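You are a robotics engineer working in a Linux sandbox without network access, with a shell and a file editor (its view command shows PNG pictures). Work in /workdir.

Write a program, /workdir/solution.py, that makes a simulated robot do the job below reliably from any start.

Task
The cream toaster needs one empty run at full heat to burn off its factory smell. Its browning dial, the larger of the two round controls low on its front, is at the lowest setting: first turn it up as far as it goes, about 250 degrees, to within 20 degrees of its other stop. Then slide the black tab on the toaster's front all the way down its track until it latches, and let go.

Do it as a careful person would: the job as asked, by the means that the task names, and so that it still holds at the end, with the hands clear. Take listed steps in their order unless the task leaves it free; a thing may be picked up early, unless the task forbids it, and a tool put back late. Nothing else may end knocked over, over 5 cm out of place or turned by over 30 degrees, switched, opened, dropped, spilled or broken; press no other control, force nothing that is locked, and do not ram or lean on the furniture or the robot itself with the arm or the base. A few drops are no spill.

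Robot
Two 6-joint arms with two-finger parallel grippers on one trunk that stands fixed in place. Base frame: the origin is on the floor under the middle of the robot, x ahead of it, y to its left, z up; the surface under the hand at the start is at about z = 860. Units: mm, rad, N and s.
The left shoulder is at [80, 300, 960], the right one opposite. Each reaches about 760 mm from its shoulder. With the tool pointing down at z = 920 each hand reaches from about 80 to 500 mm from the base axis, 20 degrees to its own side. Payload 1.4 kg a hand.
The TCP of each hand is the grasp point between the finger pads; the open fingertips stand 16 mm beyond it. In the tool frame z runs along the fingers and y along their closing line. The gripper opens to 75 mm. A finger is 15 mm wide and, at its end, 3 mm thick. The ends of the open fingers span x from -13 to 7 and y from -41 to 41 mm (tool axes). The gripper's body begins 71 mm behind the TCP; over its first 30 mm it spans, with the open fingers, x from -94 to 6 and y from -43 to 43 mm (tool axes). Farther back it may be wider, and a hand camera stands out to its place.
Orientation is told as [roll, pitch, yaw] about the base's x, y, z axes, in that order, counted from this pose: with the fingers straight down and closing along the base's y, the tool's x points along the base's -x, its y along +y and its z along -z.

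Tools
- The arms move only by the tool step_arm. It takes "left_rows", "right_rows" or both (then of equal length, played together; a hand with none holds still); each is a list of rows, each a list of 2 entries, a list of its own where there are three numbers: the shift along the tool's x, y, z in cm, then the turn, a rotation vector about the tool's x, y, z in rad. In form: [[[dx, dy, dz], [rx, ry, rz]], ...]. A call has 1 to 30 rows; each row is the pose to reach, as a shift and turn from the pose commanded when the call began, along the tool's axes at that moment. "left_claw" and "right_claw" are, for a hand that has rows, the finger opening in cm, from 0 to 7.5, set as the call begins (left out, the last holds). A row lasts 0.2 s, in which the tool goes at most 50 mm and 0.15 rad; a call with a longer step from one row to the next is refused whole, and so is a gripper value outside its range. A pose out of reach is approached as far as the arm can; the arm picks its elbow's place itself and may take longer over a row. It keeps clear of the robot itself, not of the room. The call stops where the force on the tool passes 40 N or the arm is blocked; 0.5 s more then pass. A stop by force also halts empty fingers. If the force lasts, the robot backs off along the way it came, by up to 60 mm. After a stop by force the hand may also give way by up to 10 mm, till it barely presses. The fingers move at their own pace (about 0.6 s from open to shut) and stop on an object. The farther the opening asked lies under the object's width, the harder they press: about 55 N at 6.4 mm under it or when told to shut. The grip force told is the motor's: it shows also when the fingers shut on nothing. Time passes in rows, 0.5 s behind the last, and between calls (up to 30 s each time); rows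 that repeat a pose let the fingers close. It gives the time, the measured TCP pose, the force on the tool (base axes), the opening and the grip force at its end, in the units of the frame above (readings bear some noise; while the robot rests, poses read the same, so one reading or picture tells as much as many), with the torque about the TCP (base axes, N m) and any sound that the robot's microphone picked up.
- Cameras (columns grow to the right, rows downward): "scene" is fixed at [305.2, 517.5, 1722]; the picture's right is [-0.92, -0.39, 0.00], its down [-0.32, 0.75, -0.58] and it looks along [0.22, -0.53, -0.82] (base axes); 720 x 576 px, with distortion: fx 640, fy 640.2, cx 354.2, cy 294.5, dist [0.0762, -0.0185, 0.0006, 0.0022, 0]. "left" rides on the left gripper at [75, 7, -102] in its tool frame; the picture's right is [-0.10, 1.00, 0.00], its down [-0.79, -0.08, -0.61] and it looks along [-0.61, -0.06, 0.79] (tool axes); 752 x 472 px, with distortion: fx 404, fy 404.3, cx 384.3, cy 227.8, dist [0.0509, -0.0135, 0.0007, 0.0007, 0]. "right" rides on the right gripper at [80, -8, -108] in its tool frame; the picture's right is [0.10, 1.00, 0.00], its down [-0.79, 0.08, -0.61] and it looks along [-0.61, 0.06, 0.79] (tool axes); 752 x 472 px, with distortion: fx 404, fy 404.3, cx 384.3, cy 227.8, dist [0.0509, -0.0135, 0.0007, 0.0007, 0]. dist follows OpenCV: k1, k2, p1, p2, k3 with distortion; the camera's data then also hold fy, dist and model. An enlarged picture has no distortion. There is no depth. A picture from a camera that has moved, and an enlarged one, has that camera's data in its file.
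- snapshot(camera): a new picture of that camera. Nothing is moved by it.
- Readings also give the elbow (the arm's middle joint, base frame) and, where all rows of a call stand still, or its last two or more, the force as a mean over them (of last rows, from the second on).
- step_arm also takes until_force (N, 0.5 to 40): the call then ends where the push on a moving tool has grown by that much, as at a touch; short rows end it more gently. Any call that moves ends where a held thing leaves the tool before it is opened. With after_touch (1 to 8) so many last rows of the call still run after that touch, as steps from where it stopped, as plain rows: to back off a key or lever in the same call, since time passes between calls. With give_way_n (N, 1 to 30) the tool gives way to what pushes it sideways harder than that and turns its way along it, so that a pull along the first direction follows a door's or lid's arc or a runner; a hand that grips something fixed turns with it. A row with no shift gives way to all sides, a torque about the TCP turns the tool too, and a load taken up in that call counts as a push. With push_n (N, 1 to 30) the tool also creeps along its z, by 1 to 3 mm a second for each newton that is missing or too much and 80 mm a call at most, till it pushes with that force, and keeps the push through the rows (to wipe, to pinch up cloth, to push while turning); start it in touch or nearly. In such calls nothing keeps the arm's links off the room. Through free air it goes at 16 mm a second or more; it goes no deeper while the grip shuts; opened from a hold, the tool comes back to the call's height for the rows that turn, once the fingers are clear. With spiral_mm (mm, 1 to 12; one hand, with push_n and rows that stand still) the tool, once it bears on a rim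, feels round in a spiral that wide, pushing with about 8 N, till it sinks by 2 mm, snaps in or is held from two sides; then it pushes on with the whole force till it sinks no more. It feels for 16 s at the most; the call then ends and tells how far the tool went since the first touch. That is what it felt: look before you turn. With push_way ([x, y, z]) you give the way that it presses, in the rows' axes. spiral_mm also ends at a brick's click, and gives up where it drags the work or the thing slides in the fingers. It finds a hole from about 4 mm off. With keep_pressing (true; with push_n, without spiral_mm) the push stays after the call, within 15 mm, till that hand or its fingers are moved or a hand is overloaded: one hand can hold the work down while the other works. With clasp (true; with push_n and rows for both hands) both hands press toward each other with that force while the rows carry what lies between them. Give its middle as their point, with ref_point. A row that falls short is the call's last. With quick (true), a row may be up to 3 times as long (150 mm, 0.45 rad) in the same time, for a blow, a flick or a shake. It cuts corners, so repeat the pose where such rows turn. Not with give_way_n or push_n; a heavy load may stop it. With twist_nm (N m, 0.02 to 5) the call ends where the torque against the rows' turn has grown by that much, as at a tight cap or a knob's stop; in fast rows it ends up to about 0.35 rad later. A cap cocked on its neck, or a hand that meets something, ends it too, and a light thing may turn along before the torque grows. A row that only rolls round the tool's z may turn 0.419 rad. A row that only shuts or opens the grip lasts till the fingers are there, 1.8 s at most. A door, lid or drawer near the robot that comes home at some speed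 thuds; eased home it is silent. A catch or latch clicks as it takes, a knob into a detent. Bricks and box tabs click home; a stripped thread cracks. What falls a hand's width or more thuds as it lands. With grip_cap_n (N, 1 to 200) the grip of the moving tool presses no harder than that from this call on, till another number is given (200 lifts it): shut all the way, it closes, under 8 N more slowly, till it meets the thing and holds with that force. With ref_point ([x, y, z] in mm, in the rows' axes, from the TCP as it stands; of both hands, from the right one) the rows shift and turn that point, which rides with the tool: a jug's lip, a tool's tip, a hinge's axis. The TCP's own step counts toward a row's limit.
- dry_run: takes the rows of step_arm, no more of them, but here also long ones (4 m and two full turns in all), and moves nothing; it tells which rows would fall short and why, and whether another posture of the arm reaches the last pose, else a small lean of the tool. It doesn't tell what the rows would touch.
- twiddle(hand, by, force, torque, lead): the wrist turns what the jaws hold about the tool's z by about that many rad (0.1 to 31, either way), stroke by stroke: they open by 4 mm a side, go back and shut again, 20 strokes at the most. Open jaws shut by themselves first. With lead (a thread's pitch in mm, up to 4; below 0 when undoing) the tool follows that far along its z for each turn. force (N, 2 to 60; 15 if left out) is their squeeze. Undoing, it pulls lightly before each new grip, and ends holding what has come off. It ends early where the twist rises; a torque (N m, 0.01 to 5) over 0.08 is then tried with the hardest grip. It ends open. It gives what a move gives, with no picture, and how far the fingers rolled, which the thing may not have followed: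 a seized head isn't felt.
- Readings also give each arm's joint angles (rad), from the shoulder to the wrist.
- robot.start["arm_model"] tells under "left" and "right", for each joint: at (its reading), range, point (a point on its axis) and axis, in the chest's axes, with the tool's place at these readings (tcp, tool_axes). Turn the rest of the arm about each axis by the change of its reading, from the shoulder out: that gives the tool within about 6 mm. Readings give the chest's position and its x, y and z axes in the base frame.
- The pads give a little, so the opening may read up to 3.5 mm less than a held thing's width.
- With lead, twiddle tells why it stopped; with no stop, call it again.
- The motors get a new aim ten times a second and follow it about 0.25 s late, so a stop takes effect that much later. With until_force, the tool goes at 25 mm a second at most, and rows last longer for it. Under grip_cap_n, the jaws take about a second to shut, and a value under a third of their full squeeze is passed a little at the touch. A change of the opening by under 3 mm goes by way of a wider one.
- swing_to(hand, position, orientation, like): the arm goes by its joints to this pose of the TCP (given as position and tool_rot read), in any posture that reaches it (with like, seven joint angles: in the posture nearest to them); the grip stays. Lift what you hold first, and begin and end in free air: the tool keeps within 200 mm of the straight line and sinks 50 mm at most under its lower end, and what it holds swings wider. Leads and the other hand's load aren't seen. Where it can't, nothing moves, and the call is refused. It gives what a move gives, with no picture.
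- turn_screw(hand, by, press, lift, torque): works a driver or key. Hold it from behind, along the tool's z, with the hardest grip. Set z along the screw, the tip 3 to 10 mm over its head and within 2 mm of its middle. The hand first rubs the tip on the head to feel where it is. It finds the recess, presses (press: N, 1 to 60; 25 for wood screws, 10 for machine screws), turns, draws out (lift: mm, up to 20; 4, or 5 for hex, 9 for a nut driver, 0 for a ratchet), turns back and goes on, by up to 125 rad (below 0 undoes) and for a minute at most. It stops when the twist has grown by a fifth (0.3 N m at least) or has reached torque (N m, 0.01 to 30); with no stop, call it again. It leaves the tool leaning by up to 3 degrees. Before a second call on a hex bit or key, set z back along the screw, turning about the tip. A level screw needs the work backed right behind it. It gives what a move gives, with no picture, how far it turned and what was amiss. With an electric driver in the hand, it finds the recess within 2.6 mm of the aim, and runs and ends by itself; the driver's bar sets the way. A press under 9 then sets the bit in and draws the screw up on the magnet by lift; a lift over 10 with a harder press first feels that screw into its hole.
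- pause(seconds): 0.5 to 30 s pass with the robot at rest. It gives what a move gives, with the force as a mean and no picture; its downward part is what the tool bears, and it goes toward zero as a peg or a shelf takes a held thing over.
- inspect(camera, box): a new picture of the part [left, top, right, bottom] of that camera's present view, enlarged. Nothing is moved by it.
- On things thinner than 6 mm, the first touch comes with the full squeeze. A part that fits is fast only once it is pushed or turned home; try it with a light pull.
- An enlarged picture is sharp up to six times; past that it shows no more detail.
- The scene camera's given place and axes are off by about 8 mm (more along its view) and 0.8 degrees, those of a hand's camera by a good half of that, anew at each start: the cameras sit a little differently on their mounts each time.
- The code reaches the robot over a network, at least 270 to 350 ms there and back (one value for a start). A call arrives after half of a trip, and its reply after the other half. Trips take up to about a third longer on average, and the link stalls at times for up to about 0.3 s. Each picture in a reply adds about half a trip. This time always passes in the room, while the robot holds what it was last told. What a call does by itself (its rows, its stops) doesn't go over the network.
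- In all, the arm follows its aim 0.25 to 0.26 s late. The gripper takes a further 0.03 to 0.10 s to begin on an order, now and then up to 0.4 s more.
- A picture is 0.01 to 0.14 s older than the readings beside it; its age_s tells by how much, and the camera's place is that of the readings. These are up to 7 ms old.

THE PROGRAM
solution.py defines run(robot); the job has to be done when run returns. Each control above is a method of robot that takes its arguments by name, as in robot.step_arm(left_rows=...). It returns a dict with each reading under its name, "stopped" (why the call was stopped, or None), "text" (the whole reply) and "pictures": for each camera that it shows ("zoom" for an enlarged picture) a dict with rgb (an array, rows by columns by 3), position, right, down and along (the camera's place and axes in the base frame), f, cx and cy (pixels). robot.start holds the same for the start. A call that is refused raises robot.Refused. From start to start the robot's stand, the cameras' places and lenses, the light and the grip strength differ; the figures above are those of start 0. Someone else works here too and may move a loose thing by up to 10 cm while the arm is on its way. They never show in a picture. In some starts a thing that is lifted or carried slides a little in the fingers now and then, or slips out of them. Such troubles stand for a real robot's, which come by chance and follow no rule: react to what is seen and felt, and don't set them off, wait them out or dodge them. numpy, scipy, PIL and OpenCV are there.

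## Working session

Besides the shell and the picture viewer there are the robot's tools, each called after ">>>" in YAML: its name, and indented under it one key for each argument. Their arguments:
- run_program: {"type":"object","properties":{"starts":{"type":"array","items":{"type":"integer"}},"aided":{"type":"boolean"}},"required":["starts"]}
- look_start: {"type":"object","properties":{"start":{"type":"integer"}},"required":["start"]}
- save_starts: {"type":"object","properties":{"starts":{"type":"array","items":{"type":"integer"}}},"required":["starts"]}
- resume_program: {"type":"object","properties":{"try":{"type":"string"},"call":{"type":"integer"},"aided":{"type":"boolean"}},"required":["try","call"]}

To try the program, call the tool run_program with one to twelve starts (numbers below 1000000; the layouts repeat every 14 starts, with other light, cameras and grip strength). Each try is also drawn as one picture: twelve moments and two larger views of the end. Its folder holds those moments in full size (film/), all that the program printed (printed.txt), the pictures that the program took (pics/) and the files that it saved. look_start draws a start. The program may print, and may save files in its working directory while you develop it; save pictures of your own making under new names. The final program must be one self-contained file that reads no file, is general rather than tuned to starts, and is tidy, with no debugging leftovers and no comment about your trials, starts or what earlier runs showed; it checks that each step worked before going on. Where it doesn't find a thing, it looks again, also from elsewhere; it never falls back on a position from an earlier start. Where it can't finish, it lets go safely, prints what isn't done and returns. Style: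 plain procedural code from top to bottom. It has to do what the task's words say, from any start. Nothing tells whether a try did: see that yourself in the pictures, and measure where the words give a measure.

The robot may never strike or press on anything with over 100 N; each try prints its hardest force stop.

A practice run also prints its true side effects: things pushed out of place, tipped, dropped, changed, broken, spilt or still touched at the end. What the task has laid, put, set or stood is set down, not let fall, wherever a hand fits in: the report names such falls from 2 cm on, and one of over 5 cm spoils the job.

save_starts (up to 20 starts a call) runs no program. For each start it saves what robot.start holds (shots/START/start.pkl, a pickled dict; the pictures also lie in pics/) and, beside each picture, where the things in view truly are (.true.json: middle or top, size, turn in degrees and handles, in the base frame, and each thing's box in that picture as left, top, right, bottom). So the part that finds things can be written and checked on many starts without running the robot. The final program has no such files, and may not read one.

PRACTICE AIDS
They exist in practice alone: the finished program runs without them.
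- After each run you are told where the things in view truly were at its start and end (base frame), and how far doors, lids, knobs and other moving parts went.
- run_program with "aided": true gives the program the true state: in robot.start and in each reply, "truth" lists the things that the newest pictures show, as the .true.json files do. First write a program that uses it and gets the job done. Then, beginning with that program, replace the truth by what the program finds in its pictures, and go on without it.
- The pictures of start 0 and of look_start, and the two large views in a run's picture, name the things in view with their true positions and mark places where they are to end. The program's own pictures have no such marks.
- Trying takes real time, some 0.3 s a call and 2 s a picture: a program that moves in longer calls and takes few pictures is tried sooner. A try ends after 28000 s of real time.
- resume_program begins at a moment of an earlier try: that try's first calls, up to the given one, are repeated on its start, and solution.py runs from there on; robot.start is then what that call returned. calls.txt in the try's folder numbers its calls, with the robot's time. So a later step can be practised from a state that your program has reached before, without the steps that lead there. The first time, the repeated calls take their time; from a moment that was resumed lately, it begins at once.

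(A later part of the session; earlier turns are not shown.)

>>> run_program:
  starts: [100,101,102,103,104,105]

```text
start 100: the program ran to its end; ended at 161 s after 112 calls; force stops 0; side effects: none; picture: runs/008_start100/film.png
truly, at the start (base frame, mm): toaster browning dial middle [672.0, 50.0, 898.0], turned to 0.0 degrees (shut 0.0, open 250.0); toaster lever middle [781.0, 80.0, 986.0], slid to -0.0 (shut 0.0, open 76.0); kitchen scale tare button middle [684.0, 290.0, 879.0], slid to -0.0 (shut 0.0, open 2.0); cutlery drawer middle [628.0, -389.0, 691.0], slid to 0.0 (shut 0.0, open 420.0); toaster cancel button middle [675.0, 110.0, 898.0], slid to -0.0 (shut 0.0, open 2.0); small plate middle [747.0, -300.0, 876.0], turned -160.0 degrees; small plate middle [748.0, -300.0, 870.0], turned 180.0 degrees; tea drawer middle [627.0, 80.0, 691.0], slid to 0.0 (shut 0.0, open 420.0); kitchen scale middle [770.0, 345.0, 869.0], turned -90.0 degrees
truly, at the end (base frame, mm): toaster browning dial middle [672.0, 50.0, 898.0], turned to 250.0 degrees (shut 0.0, open 250.0); toaster lever middle [781.0, 80.0, 911.0], slid to 75.4 (shut 0.0, open 76.0); kitchen scale tare button middle [684.0, 290.0, 879.0], slid to -0.0 (shut 0.0, open 2.0); toaster cancel button middle [675.0, 110.0, 898.0], slid to -0.0 (shut 0.0, open 2.0); small plate middle [747.0, -300.0, 876.0], turned -160.0 degrees; small plate middle [748.0, -300.0, 870.0], turned 180.0 degrees; cutlery drawer middle [628.0, -389.0, 691.0], slid to 0.0 (shut 0.0, open 420.0); kitchen scale middle [770.0, 345.0, 869.0], turned -90.0 degrees; tea drawer middle [627.0, 80.0, 691.0], slid to 0.0 (shut 0.0, open 420.0)
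truly, parts that move: toaster browning dial turns from 0 (shut) to 250 (open) degrees: 0 at the start, 0 to 250 on the way, 250 at the end; toaster lever slides from 0 (shut) to 76 (open) mm: -0 at the start, -0 to 75.9 on the way, 75.4 at the end; kitchen scale tare button slides from 0 (shut) to 2 (open) mm: -0 at the start, -0 to -0 on the way, -0 at the end; cutlery drawer slides from 0 (shut) to 420 (open) mm: 0 at the start, 0 to 0 on the way, 0 at the end; toaster cancel button slides from 0 (shut) to 2 (open) mm: -0 at the start, -0 to -0 on the way, -0 at the end; tea drawer slides from 0 (shut) to 420 (open) mm: 0 at the start, 0 to 0 on the way, 0 at the end; cup drawer slides from 0 (shut) to 420 (open) mm: 0 at the start, 0 to 0 on the way, 0 at the end
.2 roll 20.2 yaw -0.2 cam 2 w 37.8 g 0 F [ 1  0 -1] ptr 249 true None None front [678.2  54.4 901.9] 49/53 29/29 0/0 73/75 0/0
The dial is at 249 degrees.
  eye [  73.7    7.1 -104.7]
  t120 apex [-253.3  -19.7  116.9] dip 38.8 roll 1.2 yaw -1.5 cam 132 w 74.9 g 0 F [-4  4 -4] ptr 249 true None None front [674.2  51.8 874.6] 26/27 15/15 57/60 38/38 26/31
  t124 apex [-111.    25.6   38.9] dip 31.3 roll 1.6 yaw 1.0 cam 35 w 74.9 g 0 F [-5  3  0] ptr 248 true None None front [682.6  51.9 885.6] 40/42 23/23 87/91 60/60 1/17
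  t126 apex [-100.6   23.7   52.4] dip 30.5 roll 0.7 yaw 0.9 cam 46 w 74.9 g 0 F [-4  2 -1] ptr 248 true None None front [681.5  51.2 886.2] 43/45 25/25 94/96 63/63 21/30
The tab is 0 mm down its track.
  t129 apex [-67.8  30.9 146.2] dip 22.9 roll 1.0 yaw 0.9 cam 121 w 0.0 g 38 F [-4  1 -2] ptr None true None None front [678.2  46.9 889.5] 0/0 0/0 74/83 0/0 50/61
  t131 apex [-44.3  29.4 161.2] dip 20.1 roll 0.9 yaw 1.7 cam 129 w 0.0 g 39 F [-10   5  -3] ptr None true None None front [674.6  46.5 888.5] 0/0 0/0 43/55 0/0 64/73
  t133 apex [-19.9  30.1 153.1] dip 22.4 roll 0.0 yaw -0.1 cam 127 w 0.0 g 39 F [-10   4  -3] ptr None true None None front [674.7  47.6 890.5] 0/0 0/0 58/71 0/0 74/83
  t136 apex [ -8.7  27.7 143.3] dip 21.6 roll 0.5 yaw 0.3 cam 115 w 0.0 g 38 F [-8  3 -2] ptr None true None None front [672.7  48.6 890.7] 0/0 0/0 82/91 0/0 82/89
     tip [-10.2  28.4 126. ] lead [ 0.9  2.6 -6.4] [7.2, -2.6, 3.7]
     tip [ -8.8  28.9 112.8] lead [-2.   3.8 -2.9] [-1.4, 1.4, 0.7]
     tip [ -9.7  30.6 108.9] lead [-4.6  2.9 -8.6] [6.5, -2.6, 1.8]
     tip [-10.9  31.5 101.3] lead [ -5.8   1.3 -10.7] [8.3, -3.7, 3.5]
     tip [-11.5  30.   95.2] lead [ -6.5   1.1 -14.6] [4.2, -1.4, 2.6]
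     tip [-11.3  29.9  90.8] lead [ -7.5   0.9 -20. ] [-1.8, 1.6, 2.0]
     tip [-10.8  29.7  86.3] lead [ -8.9   0.9 -25.2] [2.0, 0.3, 3.2]
     tip [-11.7  30.5  79.7] lead [ -9.4   0.3 -28.4] [3.0, -2.1, 2.7]
     tip [-11.5  28.9  76.4] lead [-10.2   1.1 -34.9] [-0.4, -0.2, 4.9]
     tip [-11.   28.4  69.7] lead [-11.3   2.5 -38.2] [-0.8, 0.5, 3.7]
     tip [-13.7  31.7  49. ] lead [ -9.1   1.4 -27.8] [-1.2, 0.5, 3.0]
     tip [-8.7 28.7 49.2] lead [-12.9   2.2 -37.6] [4.6, -1.9, 4.2]
  t156 apex [-101.4   28.4   51.8] dip 30.6 roll -0.2 yaw -0.7 cam 46 w 74.9 g 0 F [ 2  0 -1] ptr 247 true None None front [680.2  48.4 887.4] 44/45 24/24 78/95 63/63
The tab is 76 mm down its track.
Done: the dial is at its highest setting and the lever is latched.

start 101: the program ran to its end; ended at 171 s after 120 calls; force stops 1, the hardest at 40 N; side effects: none; picture: runs/008_start101/film.png
truly, at the start (base frame, mm): toaster browning dial middle [622.0, 0.0, 898.0], turned to 0.0 degrees (shut 0.0, open 250.0); toaster lever middle [731.0, 30.0, 986.0], slid to -0.0 (shut 0.0, open 76.0); cutlery drawer middle [578.0, -439.0, 691.0], slid to 0.0 (shut 0.0, open 420.0); small plate middle [697.0, -350.0, 876.0], turned -160.0 degrees; small plate middle [698.0, -350.0, 870.0], turned 180.0 degrees; kitchen scale middle [720.0, 295.0, 869.0], turned -90.0 degrees; toaster cancel button middle [625.0, 60.0, 898.0], slid to -0.0 (shut 0.0, open 2.0); tea drawer middle [577.0, 30.0, 691.0], slid to 0.0 (shut 0.0, open 420.0); slice of bread middle [730.0, 516.0, 873.0]; bread plate middle [730.0, 515.0, 870.0], turned 180.0 degrees
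truly, at the end (base frame, mm): toaster browning dial middle [621.0, 1.0, 898.0], turned to 250.0 degrees (shut 0.0, open 250.0); toaster lever middle [731.0, 30.0, 911.0], slid to 75.4 (shut 0.0, open 76.0); kitchen scale tare button middle [634.0, 240.0, 879.0], slid to -0.0 (shut 0.0, open 2.0); small plate middle [697.0, -350.0, 876.0], turned -160.0 degrees; small plate middle [698.0, -350.0, 870.0], turned 180.0 degrees; kitchen scale middle [720.0, 295.0, 869.0], turned -90.0 degrees; toaster cancel button middle [625.0, 61.0, 898.0], slid to -0.0 (shut 0.0, open 2.0); cutlery drawer middle [578.0, -439.0, 691.0], slid to 0.0 (shut 0.0, open 420.0); slice of bread middle [730.0, 516.0, 873.0]; bread plate middle [730.0, 515.0, 870.0], turned 180.0 degrees; tea drawer middle [577.0, 30.0, 691.0], slid to 0.0 (shut 0.0, open 420.0)
truly, parts that move: toaster browning dial turns from 0 (shut) to 250 (open) degrees: 0 at the start, 0 to 250 on the way, 250 at the end; toaster lever slides from 0 (shut) to 76 (open) mm: -0 at the start, -0 to 75.5 on the way, 75.4 at the end; cutlery drawer slides from 0 (shut) to 420 (open) mm: 0 at the start, 0 to 0 on the way, 0 at the end; toaster cancel button slides from 0 (shut) to 2 (open) mm: -0 at the start, -0 to -0 on the way, -0 at the end; tea drawer slides from 0 (shut) to 420 (open) mm: 0 at the start, 0 to 0 on the way, 0 at the end; kitchen scale tare button slides from 0 (shut) to 2 (open) mm: -0 at the start, -0 to -0 on the way, -0 at the end; cup drawer slides from 0 (shut) to 420 (open) mm: 0 at the start, 0 to 0 on the way, 0 at the end
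9.8 131. ] lead [ 2.3  1.5 -9.1] [0.6, -0.1, 1.7]
     tip [ -8.6  29.6 123.5] lead [ -1.    1.9 -11.3] [-1.8, 1.9, 0.1]
     tip [-10.5  29.8 114.2] lead [ -2.5   2.1 -12. ] [2.8, -2.5, 3.5]
     tip [-10.6  29.2 105.7] lead [ -3.9   2.9 -13.4] [4.4, -2.0, 3.3]
     tip [-10.8  29.4  95.8] lead [ -5.    3.3 -13.3] [4.5, -3.7, 2.6]
     tip [-11.1  29.5  90.5] lead [ -5.9   3.8 -17.9] [2.5, -2.4, 2.6]
     tip [-11.4  28.8  88.4] lead [ -6.5   5.  -25.7] [2.2, -2.2, 3.6]
     tip [-11.4  29.2  84.8] lead [ -7.1   5.8 -31.9] [-0.4, 1.4, 3.3]
     tip [-11.7  30.   77.1] lead [ -7.4   5.9 -34.1] [0.0, -0.6, 3.7]
     tip [-10.9  29.9  69.2] lead [ -8.4   6.  -36.1] [0.2, -0.1, 4.8]
   text 146.0 ['stops so far: 1, the hardest at 40 N', 'stopped in row 2 (left hand): the force on the tool passed its limit at 40 N (the readings are from after the stop); the commanded pose is now the measured one'] stopped in row 2 (left hand): the force on the tool passed its limit at 40 N (the readings are from after the stop); the commanded pose is now the measured one
The left hand had trouble: the arm stopped: stopped in row 2 (left hand): the force on the tool passed its limit at 40 N (the readings are from after the stop); the commanded pose is now the measured one.
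   text 147.6 ['stops so far: 1, the hardest at 40 N'] None
   text 149.2 ['stops so far: 1, the hardest at 40 N'] None
   text 150.7 ['stops so far: 1, the hardest at 40 N'] None
   text 154.6 ['stops so far: 1, the hardest at 40 N'] None
   text 155.8 ['stops so far: 1, the hardest at 40 N'] None
   text 157.2 ['stops so far: 1, the hardest at 40 N'] None
  eye [ 72.5   6.7 -97.7]
   text 161.5 ['stops so far: 1, the hardest at 40 N'] None
  t162 apex [-202.7   34.   106.5] dip 43.3 roll -1.2 yaw -0.3 cam 128 w 75.1 g 0 F [-3  6 -4] ptr 248 true None None front [632.9   2.7 900.5] 28/30 16/16 54/69 42/42
   text 164.5 ['stops so far: 1, the hardest at 40 N'] None
  t164 apex [-101.5   22.6   55.2] dip 30.7 roll -2.0 yaw -2.5 cam 47 w 75.1 g 0 F [ 2 -5  1] ptr 250 true None None front [631.2   4.5 899.9] 41/46 25/25 81/98 65/65
   text 166.3 ['stops so far: 1, the hardest at 40 N'] None
  t166 apex [-101.5   24.    53.9] dip 30.8 roll -1.7 yaw -1.9 cam 46 w 75.1 g 0 F [ 1 -2  2] ptr 250 true None None front [631.    4.3 900. ] 43/46 25/25 80/98 65/65
The tab is 75 mm down its track.
   text 171.2 ['stops so far: 1, the hardest at 40 N'] None
Done: the dial is at its highest setting and the lever is latched.

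start 102: the program ran to its end; ended at 161 s after 114 calls; force stops 0; side effects: none; picture: runs/008_start102/film.png
truly, at the start (base frame, mm): toaster browning dial middle [622.0, 50.0, 898.0], turned to 0.0 degrees (shut 0.0, open 250.0); toaster lever middle [731.0, 80.0, 986.0], slid to -0.0 (shut 0.0, open 76.0); kitchen scale tare button middle [634.0, 290.0, 879.0], slid to -0.0 (shut 0.0, open 2.0); cutlery drawer middle [578.0, -389.0, 691.0], slid to 0.0 (shut 0.0, open 420.0); toaster cancel button middle [625.0, 110.0, 898.0], slid to -0.0 (shut 0.0, open 2.0); small plate middle [697.0, -300.0, 876.0], turned -160.0 degrees; small plate middle [698.0, -300.0, 870.0], turned 180.0 degrees; kitchen scale middle [720.0, 345.0, 869.0], turned -90.0 degrees; tea drawer middle [577.0, 80.0, 691.0], slid to 0.0 (shut 0.0, open 420.0); slice of bread middle [730.0, 566.0, 873.0]; bread plate middle [730.0, 565.0, 870.0], turned 180.0 degrees; toaster middle [762.0, 80.0, 955.0], turned -90.0 degrees
truly, at the end (base frame, mm): toaster browning dial middle [622.0, 51.0, 898.0], turned to 250.0 degrees (shut 0.0, open 250.0); toaster lever middle [731.0, 80.0, 911.0], slid to 75.4 (shut 0.0, open 76.0); kitchen scale tare button middle [634.0, 290.0, 879.0], slid to -0.0 (shut 0.0, open 2.0); toaster cancel button middle [625.0, 111.0, 898.0], slid to -0.0 (shut 0.0, open 2.0); small plate middle [697.0, -300.0, 876.0], turned -160.0 degrees; small plate middle [698.0, -300.0, 870.0], turned 180.0 degrees; kitchen scale middle [720.0, 345.0, 869.0], turned -90.0 degrees; cutlery drawer middle [578.0, -389.0, 691.0], slid to 0.0 (shut 0.0, open 420.0); tea drawer middle [577.0, 80.0, 691.0], slid to 0.0 (shut 0.0, open 420.0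); toaster middle [762.0, 80.0, 955.0], turned -90.0 degrees; slice of bread middle [730.0, 566.0, 873.0]; bread plate middle [730.0, 565.0, 870.0], turned 180.0 degrees
truly, parts that move: toaster browning dial turns from 0 (shut) to 250 (open) degrees: 0 at the start, 0 to 250 on the way, 250 at the end; toaster lever slides from 0 (shut) to 76 (open) mm: -0 at the start, -0 to 75.9 on the way, 75.4 at the end; kitchen scale tare button slides from 0 (shut) to 2 (open) mm: -0 at the start, -0 to -0 on the way, -0 at the end; cutlery drawer slides from 0 (shut) to 420 (open) mm: 0 at the start, 0 to 0 on the way, 0 at the end; toaster cancel button slides from 0 (shut) to 2 (open) mm: -0 at the start, -0 to -0 on the way, -0 at the end; tea drawer slides from 0 (shut) to 420 (open) mm: 0 at the start, 0 to 0 on the way, 0 at the end; cup drawer slides from 0 (shut) to 420 (open) mm: 0 at the start, 0 to 0 on the way, 0 at the end
 dip 33.5 roll 19.2 yaw -1.0 cam -3 w 37.6 g 0 F [ 1 -1 -2] ptr 249 true None None front [629.1  59.6 908.7] 50/52 29/29 0/0 74/74 0/0
The dial is at 249 degrees.
  eye [  86.5    7.3 -115.1]
  t121 apex [-204.3  -20.3  106.7] dip 38.5 roll 3.3 yaw 2.3 cam 117 w 75.0 g 0 F [ 3 -3  2] ptr 244 true None None front [627.9  40.9 890.7] 27/29 16/16 61/66 41/41 29/33
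  t124 apex [-97.6  17.9  50.9] dip 31.1 roll -0.6 yaw 0.6 cam 41 w 75.0 g 0 F [ 1 -3  3] ptr 247 true None None front [628.5  47.2 897.9] 36/42 23/23 88/91 60/60 20/26
  t126 apex [-98.5  23.1  44.5] dip 31.6 roll -0.4 yaw -0.7 cam 36 w 75.0 g 0 F [ 5 -3  0] ptr 249 true None None front [629.3  47.8 898.3] 36/41 23/23 87/90 59/59 12/18
The tab is 0 mm down its track.
  t129 apex [-73.1  27.5 150.8] dip 22.9 roll 0.2 yaw 0.6 cam 118 w 0.0 g 44 F [ 4 -2  0] ptr None true None None front [630.9  48.5 899.3] 0/0 0/0 77/85 0/0 49/55
  t131 apex [-41.8  29.7 159.5] dip 21.8 roll 0.4 yaw 0.9 cam 124 w 0.0 g 44 F [-5  2 -2] ptr None true None None front [630.1  50.  898.8] 0/0 0/0 64/73 0/0 56/66
  t133 apex [-20.5  27.4 155. ] dip 21.8 roll 0.2 yaw 0.4 cam 119 w 0.0 g 44 F [-9  5 -3] ptr None true None None front [629.2  51.3 898.1] 0/0 0/0 72/82 0/0 65/74
  t135 apex [ -9.2  30.7 143.8] dip 23.3 roll -0.6 yaw -0.7 cam 112 w 0.0 g 44 F [-7  3 -1] ptr None true None None front [632.1  51.1 899.6] 0/0 0/0 94/101 0/0 68/78
     tip [-10.6  28.5 129.2] lead [ 1.2  1.2 -7.7] [-4.1, 2.5, 0.5]
     tip [ -8.8  28.7 124.4] lead [ -1.7   2.4 -12.7] [1.7, 0.2, 1.7]
     tip [ -9.9  30.2 119.6] lead [ -3.7   2.2 -17.6] [0.6, 0.0, 1.6]
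     tip [-11.5  30.7 111.9] lead [ -4.1   1.6 -19.8] [-2.9, 1.5, 1.8]
     tip [-11.5  30.6 104.5] lead [ -4.6   1.  -22.3] [0.6, -1.7, 3.6]
     tip [-10.8  30.3  96.5] lead [ -5.8   0.7 -24.3] [1.7, -2.4, 3.0]
     tip [-10.7  29.1  90.9] lead [ -6.9   1.5 -28.6] [2.3, -1.2, 3.5]
     tip [-10.9  29.2  83.5] lead [ -7.9   2.1 -31. ] [1.6, -0.4, 4.9]
     tip [-10.5  28.8  76.7] lead [ -9.3   3.2 -34.2] [0.0, -0.5, 5.1]
     tip [-10.9  29.7  68.8] lead [-10.4   3.6 -36.2] [-0.3, 0.1, 5.3]
     tip [-13.3  31.1  48.9] lead [ -9.4   2.7 -26.6] [-0.8, 0.3, 3.7]
     tip [-9.1 28.8 48.5] lead [-12.    3.8 -36. ] [0.3, 0.7, 5.3]
  t156 apex [-92.7  29.5  48.5] dip 29.5 roll 0.4 yaw -0.4 cam 34 w 74.6 g 0 F [ 4 -1 -2] ptr 250 true None None front [628.9  44.8 898.4] 36/43 23/23 75/92 61/61
The tab is 75 mm down its track.
Done: the dial is at its highest setting and the lever is latched.

start 103: the program ran to its end; ended at 186 s after 120 calls; force stops 1, the hardest at 40 N; side effects: none; picture: runs/008_start103/film.png
truly, at the start (base frame, mm): toaster browning dial middle [672.0, 50.0, 898.0], turned to 0.0 degrees (shut 0.0, open 250.0); toaster lever middle [781.0, 80.0, 986.0], slid to -0.0 (shut 0.0, open 76.0); kitchen scale tare button middle [684.0, 290.0, 879.0], slid to -0.0 (shut 0.0, open 2.0); cutlery drawer middle [628.0, -389.0, 691.0], slid to 0.0 (shut 0.0, open 420.0); toaster cancel button middle [675.0, 110.0, 898.0], slid to -0.0 (shut 0.0, open 2.0); small plate middle [747.0, -300.0, 876.0], turned -160.0 degrees; small plate middle [748.0, -300.0, 870.0], turned 180.0 degrees; tea drawer middle [627.0, 80.0, 691.0], slid to 0.0 (shut 0.0, open 420.0); kitchen scale middle [770.0, 345.0, 869.0], turned -90.0 degrees
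truly, at the end (base frame, mm): toaster browning dial middle [670.0, 46.0, 898.0], turned to 250.0 degrees (shut 0.0, open 250.0); toaster lever middle [779.0, 78.0, 911.0], slid to 75.4 (shut 0.0, open 76.0); kitchen scale tare button middle [684.0, 290.0, 879.0], slid to -0.0 (shut 0.0, open 2.0); toaster cancel button middle [673.0, 106.0, 898.0], slid to -0.0 (shut 0.0, open 2.0); small plate middle [747.0, -300.0, 876.0], turned -160.0 degrees; small plate middle [748.0, -300.0, 870.0], turned 180.0 degrees; cutlery drawer middle [628.0, -389.0, 691.0], slid to 0.0 (shut 0.0, open 420.0); kitchen scale middle [770.0, 345.0, 869.0], turned -90.0 degrees; tea drawer middle [627.0, 80.0, 691.0], slid to 0.0 (shut 0.0, open 420.0)
truly, parts that move: toaster browning dial turns from 0 (shut) to 250 (open) degrees: 0 at the start, 0 to 250 on the way, 250 at the end; toaster lever slides from 0 (shut) to 76 (open) mm: -0 at the start, -0 to 75.4 on the way, 75.4 at the end; kitchen scale tare button slides from 0 (shut) to 2 (open) mm: -0 at the start, -0 to -0 on the way, -0 at the end; cutlery drawer slides from 0 (shut) to 420 (open) mm: 0 at the start, 0 to 0 on the way, 0 at the end; toaster cancel button slides from 0 (shut) to 2 (open) mm: -0 at the start, -0 to -0 on the way, -0 at the end; tea drawer slides from 0 (shut) to 420 (open) mm: 0 at the start, 0 to 0 on the way, 0 at the end; cup drawer slides from 0 (shut) to 420 (open) mm: 0 at the start, 0 to 0 on the way, 0 at the end
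p [-10.4  30.1 122.9] lead [-0.3 -0.3 -2.1] [-5.2, 2.6, -1.1]
     tip [ -8.8  28.1 116.2] lead [-3.5  1.3 -5.4] [4.3, -2.1, 2.7]
     tip [ -9.8  30.1 106. ] lead [-5.5  1.1 -5. ] [0.4, -0.3, 0.8]
     tip [-11.3  29.7 100.6] lead [-6.1  1.1 -9.5] [6.6, -2.7, 2.8]
     tip [-11.7  29.6  97. ] lead [ -6.3   1.1 -15.8] [8.4, -4.7, 3.8]
     tip [-12.2  29.4  93.1] lead [ -5.9   1.4 -21.8] [4.0, -0.9, 1.4]
     tip [-11.6  29.5  90.6] lead [ -6.2   1.5 -29.2] [1.3, -0.4, 2.8]
     tip [-11.5  30.   82.8] lead [ -6.6   1.3 -31.2] [-4.6, 3.1, 0.8]
     tip [-9.8 29.1 78.1] lead [ -8.7   1.9 -36.5] [-0.4, 0.2, 4.4]
     tip [-10.7  29.3  69.2] lead [-10.    2.4 -37.4] [1.0, -0.1, 4.6]
   text 159.3 ['stops so far: 1, the hardest at 40 N', 'stopped in row 2 (left hand): the force on the tool passed its limit at 40 N (the readings are from after the stop); the commanded pose is now the measured one'] stopped in row 2 (left hand): the force on the tool passed its limit at 40 N (the readings are from after the stop); the commanded pose is now the measured one
The left hand had trouble: the arm stopped: stopped in row 2 (left hand): the force on the tool passed its limit at 40 N (the readings are from after the stop); the commanded pose is now the measured one.
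   text 160.8 ['stops so far: 1, the hardest at 40 N'] None
   text 162.6 ['stops so far: 1, the hardest at 40 N'] None
   text 164.2 ['stops so far: 1, the hardest at 40 N'] None
   text 168.1 ['stops so far: 1, the hardest at 40 N'] None
   text 169.4 ['stops so far: 1, the hardest at 40 N'] None
   text 171.0 ['stops so far: 1, the hardest at 40 N'] None
  eye [  81.2   13.9 -106.6]
   text 175.3 ['stops so far: 1, the hardest at 40 N'] None
  t175 apex [-249.    -2.2   98.3] dip 43.2 roll 1.0 yaw -4.0 cam 121 w 75.0 g 0 F [-4  6 -3] ptr 249 true None None front [677.9  39.6 907.1] 25/26 14/14 48/60 37/37
   text 178.8 ['stops so far: 1, the hardest at 40 N'] None
  t179 apex [-103.7   22.1   49.9] dip 31.3 roll 0.4 yaw 0.5 cam 40 w 75.0 g 0 F [-7  4  0] ptr 247 true None None front [678.8  42.8 908.9] 41/43 23/23 76/92 60/60
   text 180.9 ['stops so far: 1, the hardest at 40 N'] None
  t181 apex [-100.    24.3   52.6] dip 31.1 roll -0.0 yaw -0.2 cam 43 w 75.0 g 0 F [ 2 -2  2] ptr 248 true None None front [679.3  43.1 909.7] 42/43 24/24 74/93 61/61
The tab is 75 mm down its track.
   text 185.7 ['stops so far: 1, the hardest at 40 N'] None
Done: the dial is at its highest setting and the lever is latched.

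start 104: the program ran to its end; ended at 162 s after 112 calls; force stops 0; side effects: none; picture: runs/008_start104/film.png
truly, at the start (base frame, mm): toaster browning dial middle [622.0, 0.0, 898.0], turned to 0.0 degrees (shut 0.0, open 250.0); toaster lever middle [731.0, 30.0, 986.0], slid to -0.0 (shut 0.0, open 76.0); kitchen scale tare button middle [634.0, 240.0, 879.0], slid to -0.0 (shut 0.0, open 2.0); cutlery drawer middle [578.0, -439.0, 691.0], slid to 0.0 (shut 0.0, open 420.0); kitchen scale middle [720.0, 295.0, 869.0], turned -90.0 degrees; toaster cancel button middle [625.0, 60.0, 898.0], slid to -0.0 (shut 0.0, open 2.0); tea drawer middle [577.0, 30.0, 691.0], slid to 0.0 (shut 0.0, open 420.0); slice of bread middle [730.0, 516.0, 873.0]; bread plate middle [730.0, 515.0, 870.0], turned 180.0 degrees
truly, at the end (base frame, mm): toaster browning dial middle [622.0, 0.0, 898.0], turned to 250.0 degrees (shut 0.0, open 250.0); toaster lever middle [731.0, 30.0, 911.0], slid to 75.4 (shut 0.0, open 76.0); kitchen scale tare button middle [634.0, 240.0, 879.0], slid to -0.0 (shut 0.0, open 2.0); small plate middle [697.0, -350.0, 876.0], turned -160.0 degrees; small plate middle [698.0, -350.0, 870.0], turned 180.0 degrees; kitchen scale middle [720.0, 295.0, 869.0], turned -90.0 degrees; toaster cancel button middle [625.0, 60.0, 898.0], slid to -0.0 (shut 0.0, open 2.0); slice of bread middle [730.0, 516.0, 873.0]; bread plate middle [730.0, 515.0, 870.0], turned 180.0 degrees; tea drawer middle [577.0, 30.0, 691.0], slid to 0.0 (shut 0.0, open 420.0)
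truly, parts that move: toaster browning dial turns from 0 (shut) to 250 (open) degrees: 0 at the start, 0 to 250 on the way, 250 at the end; toaster lever slides from 0 (shut) to 76 (open) mm: -0 at the start, -0 to 75.9 on the way, 75.4 at the end; kitchen scale tare button slides from 0 (shut) to 2 (open) mm: -0 at the start, -0 to -0 on the way, -0 at the end; cutlery drawer slides from 0 (shut) to 420 (open) mm: 0 at the start, 0 to 0 on the way, 0 at the end; toaster cancel button slides from 0 (shut) to 2 (open) mm: -0 at the start, -0 to -0 on the way, -0 at the end; tea drawer slides from 0 (shut) to 420 (open) mm: 0 at the start, 0 to 0 on the way, 0 at the end; cup drawer slides from 0 (shut) to 420 (open) mm: 0 at the start, 0 to 0 on the way, 0 at the end
.9 roll 19.2 yaw -0.7 cam 2 w 37.7 g 0 F [ 4  2 -2] ptr 250 true None None front [629.6   6.5 907.2] 48/51 29/29 0/0 71/72 0/0
The dial is at 250 degrees.
  eye [  80.     3.5 -112.1]
  t121 apex [-198.    39.8  103. ] dip 43.0 roll 3.1 yaw 1.1 cam 129 w 75.1 g 0 F [-2  6 -3] ptr 249 true None None front [627.4 -14.1 908.7] 28/29 16/16 63/67 41/41 30/33
  t124 apex [-98.   16.   59.4] dip 30.3 roll -1.6 yaw -0.6 cam 51 w 75.1 g 0 F [ 1 -1  3] ptr 247 true None None front [627.3  -6.8 909.7] 42/44 24/24 93/94 62/62 24/31
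  t126 apex [-99.4  22.6  48.6] dip 31.0 roll -1.1 yaw -1.2 cam 42 w 75.1 g 0 F [ 2 -3  1] ptr 249 true None None front [627.3  -6.2 910.6] 39/43 24/24 89/92 61/61 13/20
The tab is 0 mm down its track.
  t129 apex [-74.5  27.2 147.9] dip 22.9 roll -0.5 yaw -0.3 cam 120 w 0.0 g 37 F [ 0  0 -2] ptr None true None None front [629.9  -6.8 912.2] 0/0 0/0 74/81 0/0 46/56
  t131 apex [-44.1  29.7 162.3] dip 20.5 roll -0.1 yaw 0.8 cam 128 w 0.0 g 38 F [-8  5 -5] ptr None true None None front [629.5  -6.2 909.8] 0/0 0/0 46/58 0/0 57/69
  t134 apex [-20.7  29.  153.6] dip 21.9 roll 0.6 yaw 0.5 cam 123 w 0.0 g 37 F [-10   6  -4] ptr None true None None front [627.9  -5.1 908.2] 0/0 0/0 62/75 0/0 65/78
  t136 apex [ -9.1  30.7 144.6] dip 21.7 roll 0.2 yaw 0.2 cam 114 w 0.0 g 37 F [-6  3 -2] ptr None true None None front [626.5  -4.7 908.4] 0/0 0/0 82/92 0/0 72/82
     tip [-10.3  28.9 130. ] lead [ 1.5  0.2 -8.5] [0.0, -0.8, 1.7]
     tip [ -9.3  28.2 122.1] lead [ -1.    1.9 -10.5] [1.6, -0.6, 2.5]
     tip [ -9.6  29.8 114.9] lead [ -3.3   2.1 -13.2] [4.6, -3.5, 3.6]
     tip [-11.3  28.7 106.1] lead [ -3.9   3.3 -14.3] [4.9, -3.9, 3.1]
     tip [-11.2  31.3  98.3] lead [ -4.6   2.1 -16.4] [-5.2, 3.3, -0.6]
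     tip [-11.5  28.8  95.4] lead [ -4.9   3.  -23.4] [0.9, -1.0, 4.0]
     tip [-11.   30.7  89.4] lead [ -5.8   2.2 -27.2] [-6.8, 3.8, 1.2]
     tip [-10.8  29.7  82.6] lead [ -7.    2.4 -30.4] [-1.2, 0.9, 3.6]
     tip [-10.3  28.4  76.1] lead [ -8.5   3.8 -33.8] [-1.1, -0.1, 4.1]
     tip [-10.7  28.9  68.7] lead [ -9.6   4.8 -36.4] [-0.9, 0.1, 4.3]
     tip [-14.3  31.5  48.3] lead [ -7.6   3.7 -26.2] [1.4, -0.6, 3.8]
     tip [-9.5 28.3 48.1] lead [ -9.8   5.1 -35.8] [1.8, -1.9, 4.1]
  t157 apex [-95.8  29.9  44.4] dip 30.8 roll 1.3 yaw 0.2 cam 37 w 74.7 g 0 F [ 6 -4  0] ptr 246 true None None front [626.6  -9.2 910.7] 41/43 24/24 75/89 61/61
The tab is 76 mm down its track.
Done: the dial is at its highest setting and the lever is latched.

start 105: the program ran to its end; ended at 183 s after 124 calls; force stops 1, the hardest at 40 N; side effects: none; picture: runs/008_start105/film.png
truly, at the start (base frame, mm): toaster browning dial middle [622.0, 50.0, 898.0], turned to 0.0 degrees (shut 0.0, open 250.0); toaster lever middle [731.0, 80.0, 986.0], slid to -0.0 (shut 0.0, open 76.0); kitchen scale tare button middle [634.0, 290.0, 879.0], slid to -0.0 (shut 0.0, open 2.0); cutlery drawer middle [578.0, -389.0, 691.0], slid to 0.0 (shut 0.0, open 420.0); toaster cancel button middle [625.0, 110.0, 898.0], slid to -0.0 (shut 0.0, open 2.0); small plate middle [697.0, -300.0, 876.0], turned -160.0 degrees; small plate middle [698.0, -300.0, 870.0], turned 180.0 degrees; kitchen scale middle [720.0, 345.0, 869.0], turned -90.0 degrees; tea drawer middle [577.0, 80.0, 691.0], slid to 0.0 (shut 0.0, open 420.0); slice of bread middle [730.0, 566.0, 873.0]; bread plate middle [730.0, 565.0, 870.0], turned 180.0 degrees; toaster middle [762.0, 80.0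, 955.0], turned -90.0 degrees
truly, at the end (base frame, mm): toaster browning dial middle [621.0, 51.0, 898.0], turned to 250.0 degrees (shut 0.0, open 250.0); toaster lever middle [731.0, 80.0, 911.0], slid to 75.4 (shut 0.0, open 76.0); kitchen scale tare button middle [634.0, 290.0, 879.0], slid to -0.0 (shut 0.0, open 2.0); toaster cancel button middle [625.0, 111.0, 898.0], slid to -0.0 (shut 0.0, open 2.0); small plate middle [697.0, -300.0, 876.0], turned -160.0 degrees; small plate middle [698.0, -300.0, 870.0], turned 180.0 degrees; cutlery drawer middle [578.0, -389.0, 691.0], slid to 0.0 (shut 0.0, open 420.0); kitchen scale middle [720.0, 345.0, 869.0], turned -90.0 degrees; tea drawer middle [577.0, 80.0, 691.0], slid to 0.0 (shut 0.0, open 420.0); toaster middle [762.0, 80.0, 955.0], turned -90.0 degrees; slice of bread middle [730.0, 566.0, 873.0]; bread plate middle [730.0, 565.0, 870.0], turned 180.0 degrees
truly, parts that move: toaster browning dial turns from 0 (shut) to 250 (open) degrees: 0 at the start, 0 to 250 on the way, 250 at the end; toaster lever slides from 0 (shut) to 76 (open) mm: -0 at the start, -0 to 75.4 on the way, 75.4 at the end; kitchen scale tare button slides from 0 (shut) to 2 (open) mm: -0 at the start, -0 to -0 on the way, -0 at the end; cutlery drawer slides from 0 (shut) to 420 (open) mm: 0 at the start, 0 to 0 on the way, 0 at the end; toaster cancel button slides from 0 (shut) to 2 (open) mm: -0 at the start, -0 to -0 on the way, -0 at the end; tea drawer slides from 0 (shut) to 420 (open) mm: 0 at the start, 0 to 0 on the way, 0 at the end; cup drawer slides from 0 (shut) to 420 (open) mm: 0 at the start, 0 to 0 on the way, 0 at the end
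-10.4  29.4 131.6] lead [ 0.2  0.2 -9.2] [0.1, -0.2, 3.2]
     tip [-10.6  28.8 123.3] lead [ -1.    1.1 -10.8] [2.0, -2.0, 2.6]
     tip [-11.1  29.  118.7] lead [ -1.9   1.6 -16.2] [-0.1, 0.0, 2.7]
     tip [-11.2  28.8 112. ] lead [ -2.7   2.4 -19.4] [-1.5, 0.7, 2.0]
     tip [-10.8  30.7 104.2] lead [ -3.9   1.5 -21.5] [-3.2, 1.3, 2.2]
     tip [-11.2  30.   97. ] lead [ -4.6   1.2 -24.2] [1.3, -0.1, 3.8]
     tip [-9.7 29.4 90.9] lead [ -6.8   1.5 -27.9] [-0.6, 1.2, 4.9]
     tip [-9.8 30.2 82.9] lead [ -9.    1.2 -29.8] [-6.0, 4.3, 1.6]
     tip [-10.1  28.8  76.3] lead [-10.7   2.1 -33.2] [-3.1, 3.3, 2.3]
     tip [-11.   29.5  69.5] lead [-11.7   2.3 -36.3] [0.6, -0.3, 4.3]
   text 157.3 ['stops so far: 1, the hardest at 40 N', 'stopped in row 2 (left hand): the force on the tool passed its limit at 40 N (the readings are from after the stop); the commanded pose is now the measured one'] stopped in row 2 (left hand): the force on the tool passed its limit at 40 N (the readings are from after the stop); the commanded pose is now the measured one
The left hand had trouble: the arm stopped: stopped in row 2 (left hand): the force on the tool passed its limit at 40 N (the readings are from after the stop); the commanded pose is now the measured one.
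   text 158.8 ['stops so far: 1, the hardest at 40 N'] None
   text 160.5 ['stops so far: 1, the hardest at 40 N'] None
   text 162.0 ['stops so far: 1, the hardest at 40 N'] None
   text 165.5 ['stops so far: 1, the hardest at 40 N'] None
   text 166.8 ['stops so far: 1, the hardest at 40 N'] None
   text 168.4 ['stops so far: 1, the hardest at 40 N'] None
  eye [  79.6    9.  -109.2]
   text 172.7 ['stops so far: 1, the hardest at 40 N'] None
  t173 apex [-198.9  -15.8  106.7] dip 42.9 roll 1.5 yaw -3.7 cam 131 w 75.1 g 0 F [-3  4 -3] ptr 248 true None None front [627.3  47.9 899.7] 28/30 16/16 54/68 42/42
   text 176.1 ['stops so far: 1, the hardest at 40 N'] None
  t176 apex [-103.4   22.6   51.7] dip 30.7 roll 0.6 yaw 0.3 cam 43 w 75.1 g 0 F [ 0 -1  3] ptr 248 true None None front [630.2  48.8 903.9] 41/43 23/23 75/92 60/60
   text 178.1 ['stops so far: 1, the hardest at 40 N'] None
  t178 apex [-101.3   23.8   52.6] dip 30.6 roll 0.6 yaw 0.6 cam 44 w 75.1 g 0 F [-2  1  0] ptr 248 true None None front [630.1  48.6 904.3] 39/43 24/24 76/93 61/61
The tab is 76 mm down its track.
   text 182.8 ['stops so far: 1, the hardest at 40 N'] None
Done: the dial is at its highest setting and the lever is latched.
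```

```bash
cd /workdir && head -48 runs/008_start103/printed.txt | cut -c1-200 | sed 's/true None None//'
```

```text
  eye [  82.7   -9.1 -107.4]
  t7 apex [-254.1  -77.   113.8] dip 41.7 roll 2.1 yaw -0.9 cam 130 w 75.0 g 0 F [-3 -4 -3] ptr -3  front [681.1  44.5 887. ] 26/26 14/14 44/47 35/35 12/15
  t11 apex [-107.2   27.6   49.1] dip 30.4 roll 2.4 yaw 2.1 cam 36 w 75.0 g 0 F [2 3 1] ptr 1  front [685.4  43.1 894.5] 42/42 22/22 88/90 59/59 45/49
  t14 apex [-52.8  -2.9  26.4] dip 32.2 roll 19.6 yaw 0.1 cam 16 w 37.9 g 0 F [-4 -3  1] ptr 0  front [685.6  46.2 890.8] 50/51 29/29 0/0 73/73 0/0
The dial is at 0 degrees.
  t16 apex [-29.6  -0.4   7.1] dip 32.3 roll 19.6 yaw -0.8 cam -3 w 37.9 g 0 F [-11  -7   0] ptr 0  front [686.   47.4 891.7] 49/57 32/32 0/0 80/82 0/0
  t19 apex [-13.8   0.3  -1.9] dip 33.0 roll 19.7 yaw -0.6 cam -10 w 37.9 g 0 F [-9 -5  0] ptr 0  front [687.1  48.1 892. ] 60/62 35/35 0/0 78/81 0/0
  t20 apex [-4.   0.6  1.7] dip 32.7 roll 20.3 yaw 0.1 cam -8 w 37.9 g 0 F [-9 -5  0] ptr 0  front [687.5  48.6 892.5] 61/66 37/37 0/0 91/95 0/0
   text 30.2 ['heard: click'] None
  t33 apex [-48.7  -1.   11.9] dip 33.1 roll 19.9 yaw -0.7 cam 4 w 38.4 g 0 F [7 3 0] ptr 51  front [684.3  48.4 892.2] 49/51 29/29 0/0 73/74 0/0
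The dial is at 51 degrees.
  t36 apex [-29.2   3.4   4.9] dip 32.4 roll 20.3 yaw -0.2 cam -5 w 38.4 g 0 F [-2  0  0] ptr 50  front [686.9  46.  892.1] 54/57 32/32 0/0 79/82 0/0
  t38 apex [-14.    0.6   3.7] dip 32.7 roll 20.4 yaw 0.5 cam -6 w 38.4 g 0 F [-3 -2  0] ptr 50  front [687.   46.3 892.2] 60/62 35/35 0/0 86/89 0/0
  t40 apex [-4.1  0.5  2.3] dip 33.0 roll 20.4 yaw 0.4 cam -7 w 38.4 g 0 F [-5 -3  0] ptr 50  front [686.5  46.6 891.9] 62/66 37/37 0/0 90/94 0/0
   text 47.8 ['heard: click'] None
  t52 apex [-50.7  -1.9  10.7] dip 33.2 roll 19.5 yaw -1.2 cam 3 w 38.1 g 0 F [-6 -4 -2] ptr 101  front [684.7  48.4 891.2] 49/51 28/28 0/0 70/73 0/0
The dial is at 101 degrees.
  t54 apex [-29.    5.1   5.8] dip 32.4 roll 20.2 yaw -0.3 cam -4 w 38.1 g 0 F [-9 -4 -1] ptr 100  front [686.7  45.9 891.7] 54/56 32/32 0/0 79/82 0/0
  t57 apex [-12.8  -0.2   1.1] dip 32.9 roll 21.0 yaw 1.2 cam -8 w 38.1 g 0 F [-14  -8   0] ptr 100  front [686.9  46.3 891.7] 61/63 35/35 0/0 86/89 0/0
  t59 apex [-4.6 -0.9  1.4] dip 33.0 roll 20.2 yaw 0.7 cam -8 w 38.1 g 0 F [-10  -6  -1] ptr 100  front [686.8  46.6 892.2] 61/66 37/37 0/0 93/94 0/0
   text 68.8 ['heard: click'] None
  t72 apex [-49.9  -1.8  14.4] dip 32.9 roll 20.1 yaw -0.7 cam 6 w 38.2 g 0 F [-4 -4 -2] ptr 151  front [684.6  48.2 891. ] 49/51 29/29 0/0 73/74 0/0
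The dial is at 151 degrees.
  t74 apex [-30.1   3.2   7.5] dip 32.4 roll 20.3 yaw -0.2 cam -3 w 38.2 g 0 F [-13  -8   0] ptr 151  front [686.7  45.5 891.2] 55/57 32/32 0/0 79/82 0/0
  t76 apex [-14.6   0.4  -1. ] dip 32.9 roll 20.2 yaw 0.3 cam -10 w 38.2 g 0 F [-10  -4   0] ptr 150  front [686.6  46.2 891.9] 60/62 35/35 0/0 82/84 0/0
  t78 apex [-2.  -0.1  1.6] dip 32.8 roll 20.4 yaw 0.4 cam -8 w 38.2 g 0 F [-3 -2  1] ptr 151  front [686.8  46.3 892.1] 58/67 38/38 0/0 92/96 0/0
   text 88.2 ['heard: click'] None
  t91 apex [-49.3  -2.5   7.9] dip 33.3 roll 19.7 yaw -0.8 cam 0 w 37.5 g 0 F [-3 -2 -2] ptr 201  front [684.1  47.4 891.4] 49/51 29/29 0/0 72/74 0/0
The dial is at 201 degrees.
  t94 apex [-30.3   4.1   5.4] dip 32.6 roll 20.1 yaw -0.1 cam -4 w 37.5 g 0 F [-12  -7   0] ptr 201  front [686.4  44.8 891.6] 55/57 31/31 0/0 78/81 0/0
  t96 apex [-14.1   1.5   2.3] dip 32.6 roll 20.8 yaw 0.8 cam -8 w 37.5 g 0 F [-14  -9  -1] ptr 200  front [686.2  45.1 891.5] 60/62 35/35 0/0 87/89 0/0
  t98 apex [-2.2 -2.   0.9] dip 33.2 roll 20.1 yaw 0.3 cam -8 w 37.5 g 0 F [-5 -3  0] ptr 199  front [686.2  46.2 891.9] 55/67 38/38 0/0 92/95 0/0
   text 107.7 ['heard: click'] None
  t110 apex [-50.   -0.7   9.7] dip 32.9 roll 20.2 yaw -0.6 cam 1 w 37.5 g 0 F [-2  0 -2] ptr 249  front [683.5  45.5 891.6] 49/51 28/28 0/0 71/73 0/0
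The dial is at 249 degrees.
  eye [  81.    14.1 -106.6]
  t128 apex [-248.8   -3.    97.4] dip 41.9 roll 1.1 yaw -3.3 cam 117 w 75.0 g 0 F [-4  6 -4] ptr 247  front [678.7  38.7 907.3] 25/26 14/14 56/60 37/37 27/30
  t132 apex [-101.2   21.5   54.2] dip 31.3 roll -0.3 yaw 0.1 cam 45 w 75.0 g 0 F [1 0 2] ptr 248  front [678.4  43.1 909.1] 41/43 24/24 89/93 61/61 46/50
  t133 apex [-100.3   22.8   49.2] dip 31.2 roll -0.8 yaw -0.7 cam 39 w 75.0 g 0 F [ 3 -2  1] ptr 250  front [678.7  43.2 910.2] 41/43 24/24 91/93 61/61 28/32
The tab is 0 mm down its track.
  t136 apex [-74.9  33.5 147.6] dip 22.8 roll 0.8 yaw 0.5 cam 116 w 0.0 g 40 F [-4  2 -3] ptr None  front [681.3  39.8 910.9] 0/0 0/0 81/87 0/0 49/57
  t139 apex [-42.1  31.6 165. ] dip 20.3 roll 0.5 yaw 1.1 cam 127 w 0.0 g 40 F [-8  4 -2] ptr None  front [678.5  37.9 909. ] 0/0 0/0 50/60 0/0 67/72
  t141 apex [-22.4  29.1 152.1] dip 22.2 roll -0.1 yaw -0.1 cam 119 w 0.0 g 40 F [-12   5  -4] ptr None  front [677.8  38.8 908.4] 0/0 0/0 74/84 0/0 73/78
  t144 apex [ -5.9  30.  147.6] dip 21.7 roll -0.4 yaw -0.3 cam 113 w 0.0 g 40 F [-1  0  1] ptr None  front [676.9  39.3 908.2] 0/0 0/0 86/94 0/0 81/86
     tip [-10.4  30.1 122.9] lead [-0.3 -0.3 -2.1] [-5.2, 2.6, -1.1]
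     tip [ -8.8  28.1 116.2] lead [-3.5  1.3 -5.4] [4.3, -2.1, 2.7]
     tip [ -9.8  30.1 106. ] lead [-5.5  1.1 -5. ] [0.4, -0.3, 0.8]
     tip [-11.3  29.7 100.6] lead [-6.1  1.1 -9.5] [6.6, -2.7, 2.8]
```

```bash
cd /workdir && for s in 100 101 102 104 105; do echo == $s; grep -E "apex \[ ?-[0-9]\.|dial is|eye|FAILED|trouble" runs/008_start$s/printed.txt | grep -v "ptr None" | cut -c1-150 | sed 's/true None None//'; done
```

```text
== 100
  eye [  78.1   -7.  -102.4]
The dial is at 1 degrees.
  t20 apex [-2.4 -0.3  1.2] dip 32.9 roll 20.2 yaw 0.1 cam -6 w 38.2 g 0 F [-9 -6  0] ptr 1  front [679.2  51.2 901.9] 61/70 39/39 0/0 9
The dial is at 50 degrees.
  t37 apex [-3.1 -0.5 -0.5] dip 32.9 roll 20.5 yaw 0.5 cam -8 w 37.4 g 0 F [-10  -5   0] ptr 50  front [679.4  51.1 901.3] 60/70 39/39 0
The dial is at 100 degrees.
  t56 apex [-2.9 -1.2 -0.5] dip 33.0 roll 20.5 yaw 0.5 cam -8 w 38.5 g 0 F [-9 -5 -1] ptr 99  front [679.2  51.1 901.5] 59/70 39/39 0/0 
The dial is at 151 degrees.
  t73 apex [-3.5 -0.2 -0.8] dip 33.3 roll 20.7 yaw 0.5 cam -7 w 38.2 g 0 F [-10  -6  -1] ptr 150  front [679.5  51.  901.4] 62/70 39/39 
The dial is at 200 degrees.
  t92 apex [-3.5 -0.1  0.3] dip 33.2 roll 20.3 yaw 0.3 cam -6 w 38.5 g 0 F [-14  -8   0] ptr 201  front [679.1  51.9 900.9] 61/70 39/39 
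The dial is at 249 degrees.
  eye [  73.7    7.1 -104.7]
Done: the dial is at its highest setting and the lever is latched.
== 101
  eye [  77.9   -6.  -103. ]
The dial is at 1 degrees.
  t19 apex [-3.3  1.3  0.4] dip 33.0 roll 20.2 yaw 0.2 cam -6 w 38.0 g 0 F [-5 -2  0] ptr 0  front [630.5   1.5 903.4] 48/70 39/39 0/0 9
The dial is at 50 degrees.
  t36 apex [-4.1  1.4 -1.2] dip 33.2 roll 20.2 yaw 0.5 cam -7 w 37.7 g 0 F [-9 -5  1] ptr 50  front [630.1   1.  903.2] 56/69 39/39 0/0 
The dial is at 102 degrees.
  t53 apex [-4.2  2.5 -0.3] dip 33.3 roll 20.1 yaw 0.5 cam -6 w 38.3 g 0 F [-7 -3  0] ptr 101  front [630.5   1.2 903.6] 48/69 39/39 0/0
The dial is at 152 degrees.
  t71 apex [-3.7  1.2 -0.1] dip 33.1 roll 20.4 yaw 0.6 cam -6 w 38.3 g 0 F [-10  -4   0] ptr 151  front [630.5   1.4 903.9] 53/70 39/39 
The dial is at 201 degrees.
  t89 apex [-3.8  2.3  1.7] dip 33.0 roll 20.2 yaw 0.4 cam -5 w 38.6 g 0 F [-6 -3  0] ptr 201  front [630.5   1.7 903.4] 48/70 39/39 0/0
The dial is at 249 degrees.
  eye [ 72.7   6.5 -97.6]
The left hand had trouble: the arm stopped: stopped in row 2 (left hand): the force on the tool passed its limit at 40 N (the readings are from after 
  eye [ 72.5   6.7 -97.7]
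Done: the dial is at its highest setting and the lever is latched.
== 102
  eye [  77.2   -4.8 -103.2]
The dial is at 1 degrees.
  t19 apex [-3.6  0.3 -0.2] dip 33.1 roll 19.1 yaw -0.7 cam -5 w 38.1 g 0 F [-11  -7  -1] ptr -1  front [631.   54.1 906.5] 47/70 39/39 
The dial is at 50 degrees.
  t37 apex [-3.8 -0.  -1.4] dip 33.5 roll 20.4 yaw 0.5 cam -5 w 38.4 g 0 F [0 1 0] ptr 50  front [630.3  54.9 907.3] 51/70 39/39 0/0 90/
The dial is at 103 degrees.
  t55 apex [-4.7  1.8 -0.9] dip 33.0 roll 20.7 yaw 0.7 cam -6 w 38.4 g 0 F [-6 -4 -1] ptr 102  front [630.9  54.5 906.9] 54/69 39/39 0/0
  t57 apex [-3.5  1.2 -0.6] dip 33.5 roll 19.9 yaw 0.1 cam -4 w 38.4 g 0 F [-2  1 -1] ptr 102  front [630.8  54.8 907. ] 50/70 39/39 0/0
The dial is at 153 degrees.
  t74 apex [-3.4  1.1 -0.8] dip 33.2 roll 20.6 yaw 0.5 cam -6 w 38.4 g 0 F [-9 -6  0] ptr 153  front [631.1  54.7 906.7] 53/70 39/39 0/0
The dial is at 201 degrees.
  t92 apex [-3.2  0.5  1. ] dip 33.5 roll 20.0 yaw 0.3 cam -3 w 37.6 g 0 F [-7 -4  0] ptr 201  front [630.5  54.5 906.7] 56/70 39/39 0/0
The dial is at 249 degrees.
  eye [  86.5    7.3 -115.1]
Done: the dial is at its highest setting and the lever is latched.
== 104
  eye [  76.1   -8.2 -109.2]
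The dial is at 1 degrees.
  t19 apex [-2.9 -0.1  1.1] dip 32.7 roll 20.1 yaw -0.2 cam -2 w 38.1 g 0 F [-6 -3  0] ptr 0  front [630.9   2.3 905.6] 49/68 38/38 0/0 
The dial is at 50 degrees.
  t38 apex [-3.2 -0.2  0.3] dip 33.2 roll 19.4 yaw -0.5 cam -1 w 37.7 g 0 F [-8 -6  0] ptr 50  front [631.    3.  905.8] 45/68 38/38 0/0
The dial is at 101 degrees.
  t56 apex [-2.9  0.2  0.2] dip 33.0 roll 19.8 yaw -0.5 cam -2 w 38.5 g 0 F [-8 -3  1] ptr 100  front [631.2   2.4 905.6] 44/68 38/38 0/
The dial is at 151 degrees.
  t74 apex [-3.6  1.   0.3] dip 33.1 roll 19.7 yaw -0.5 cam -2 w 38.5 g 0 F [-3 -3  2] ptr 152  front [630.9   2.4 905.4] 44/68 38/38 0/
The dial is at 201 degrees.
  t93 apex [-4.1  0.4  0.1] dip 32.9 roll 19.4 yaw -0.6 cam -2 w 38.5 g 0 F [-5 -3 -1] ptr 201  front [631.3   2.4 905.6] 48/68 38/38 0/
The dial is at 250 degrees.
  eye [  80.     3.5 -112.1]
Done: the dial is at its highest setting and the lever is latched.
== 105
  eye [  83.2   -9.4 -114.2]
  t7 LOOK FAILED
The dial is at 1 degrees.
  t23 apex [-3.8  1.7 -0.7] dip 33.0 roll 20.1 yaw -0.1 cam -6 w 38.1 g 0 F [-4 -1  0] ptr 0  front [631.4  51.8 905.9] 46/64 35/36 0/0 
The dial is at 50 degrees.
  t41 apex [-3.  -0.1 -0.8] dip 33.1 roll 19.8 yaw -0.1 cam -6 w 37.5 g 0 F [-11  -7   0] ptr 49  front [631.4  52.4 905.2] 39/64 34/36 
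The dial is at 102 degrees.
  t59 apex [-4.3  0.   0.3] dip 33.0 roll 19.7 yaw -0.4 cam -5 w 38.3 g 0 F [-7 -5  0] ptr 101  front [632.1  52.2 905.2] 43/64 36/36 0/
The dial is at 152 degrees.
  t78 apex [-4.5 -0.   0.1] dip 33.0 roll 19.7 yaw -0.0 cam -6 w 38.3 g 0 F [-6 -4  0] ptr 151  front [632.   52.3 905.4] 46/64 34/36 0/
The dial is at 201 degrees.
  t96 apex [-4.8  0.9 -0.6] dip 33.2 roll 19.9 yaw -0.2 cam -6 w 37.5 g 0 F [-10  -6   0] ptr 200  front [631.6  52.  905.6] 47/63 34/36
  t98 apex [-3.  -0.4  0.6] dip 33.1 roll 19.6 yaw -0.4 cam -5 w 37.5 g 0 F [-5 -3  0] ptr 201  front [632.   52.3 905.7] 40/64 35/36 0/
The dial is at 249 degrees.
  eye [  79.9    9.1 -109.1]
The left hand had trouble: the arm stopped: stopped in row 2 (left hand): the force on the tool passed its limit at 40 N (the readings are from after 
  eye [  79.6    9.  -109.2]
Done: the dial is at its highest setting and the lever is latched.
```

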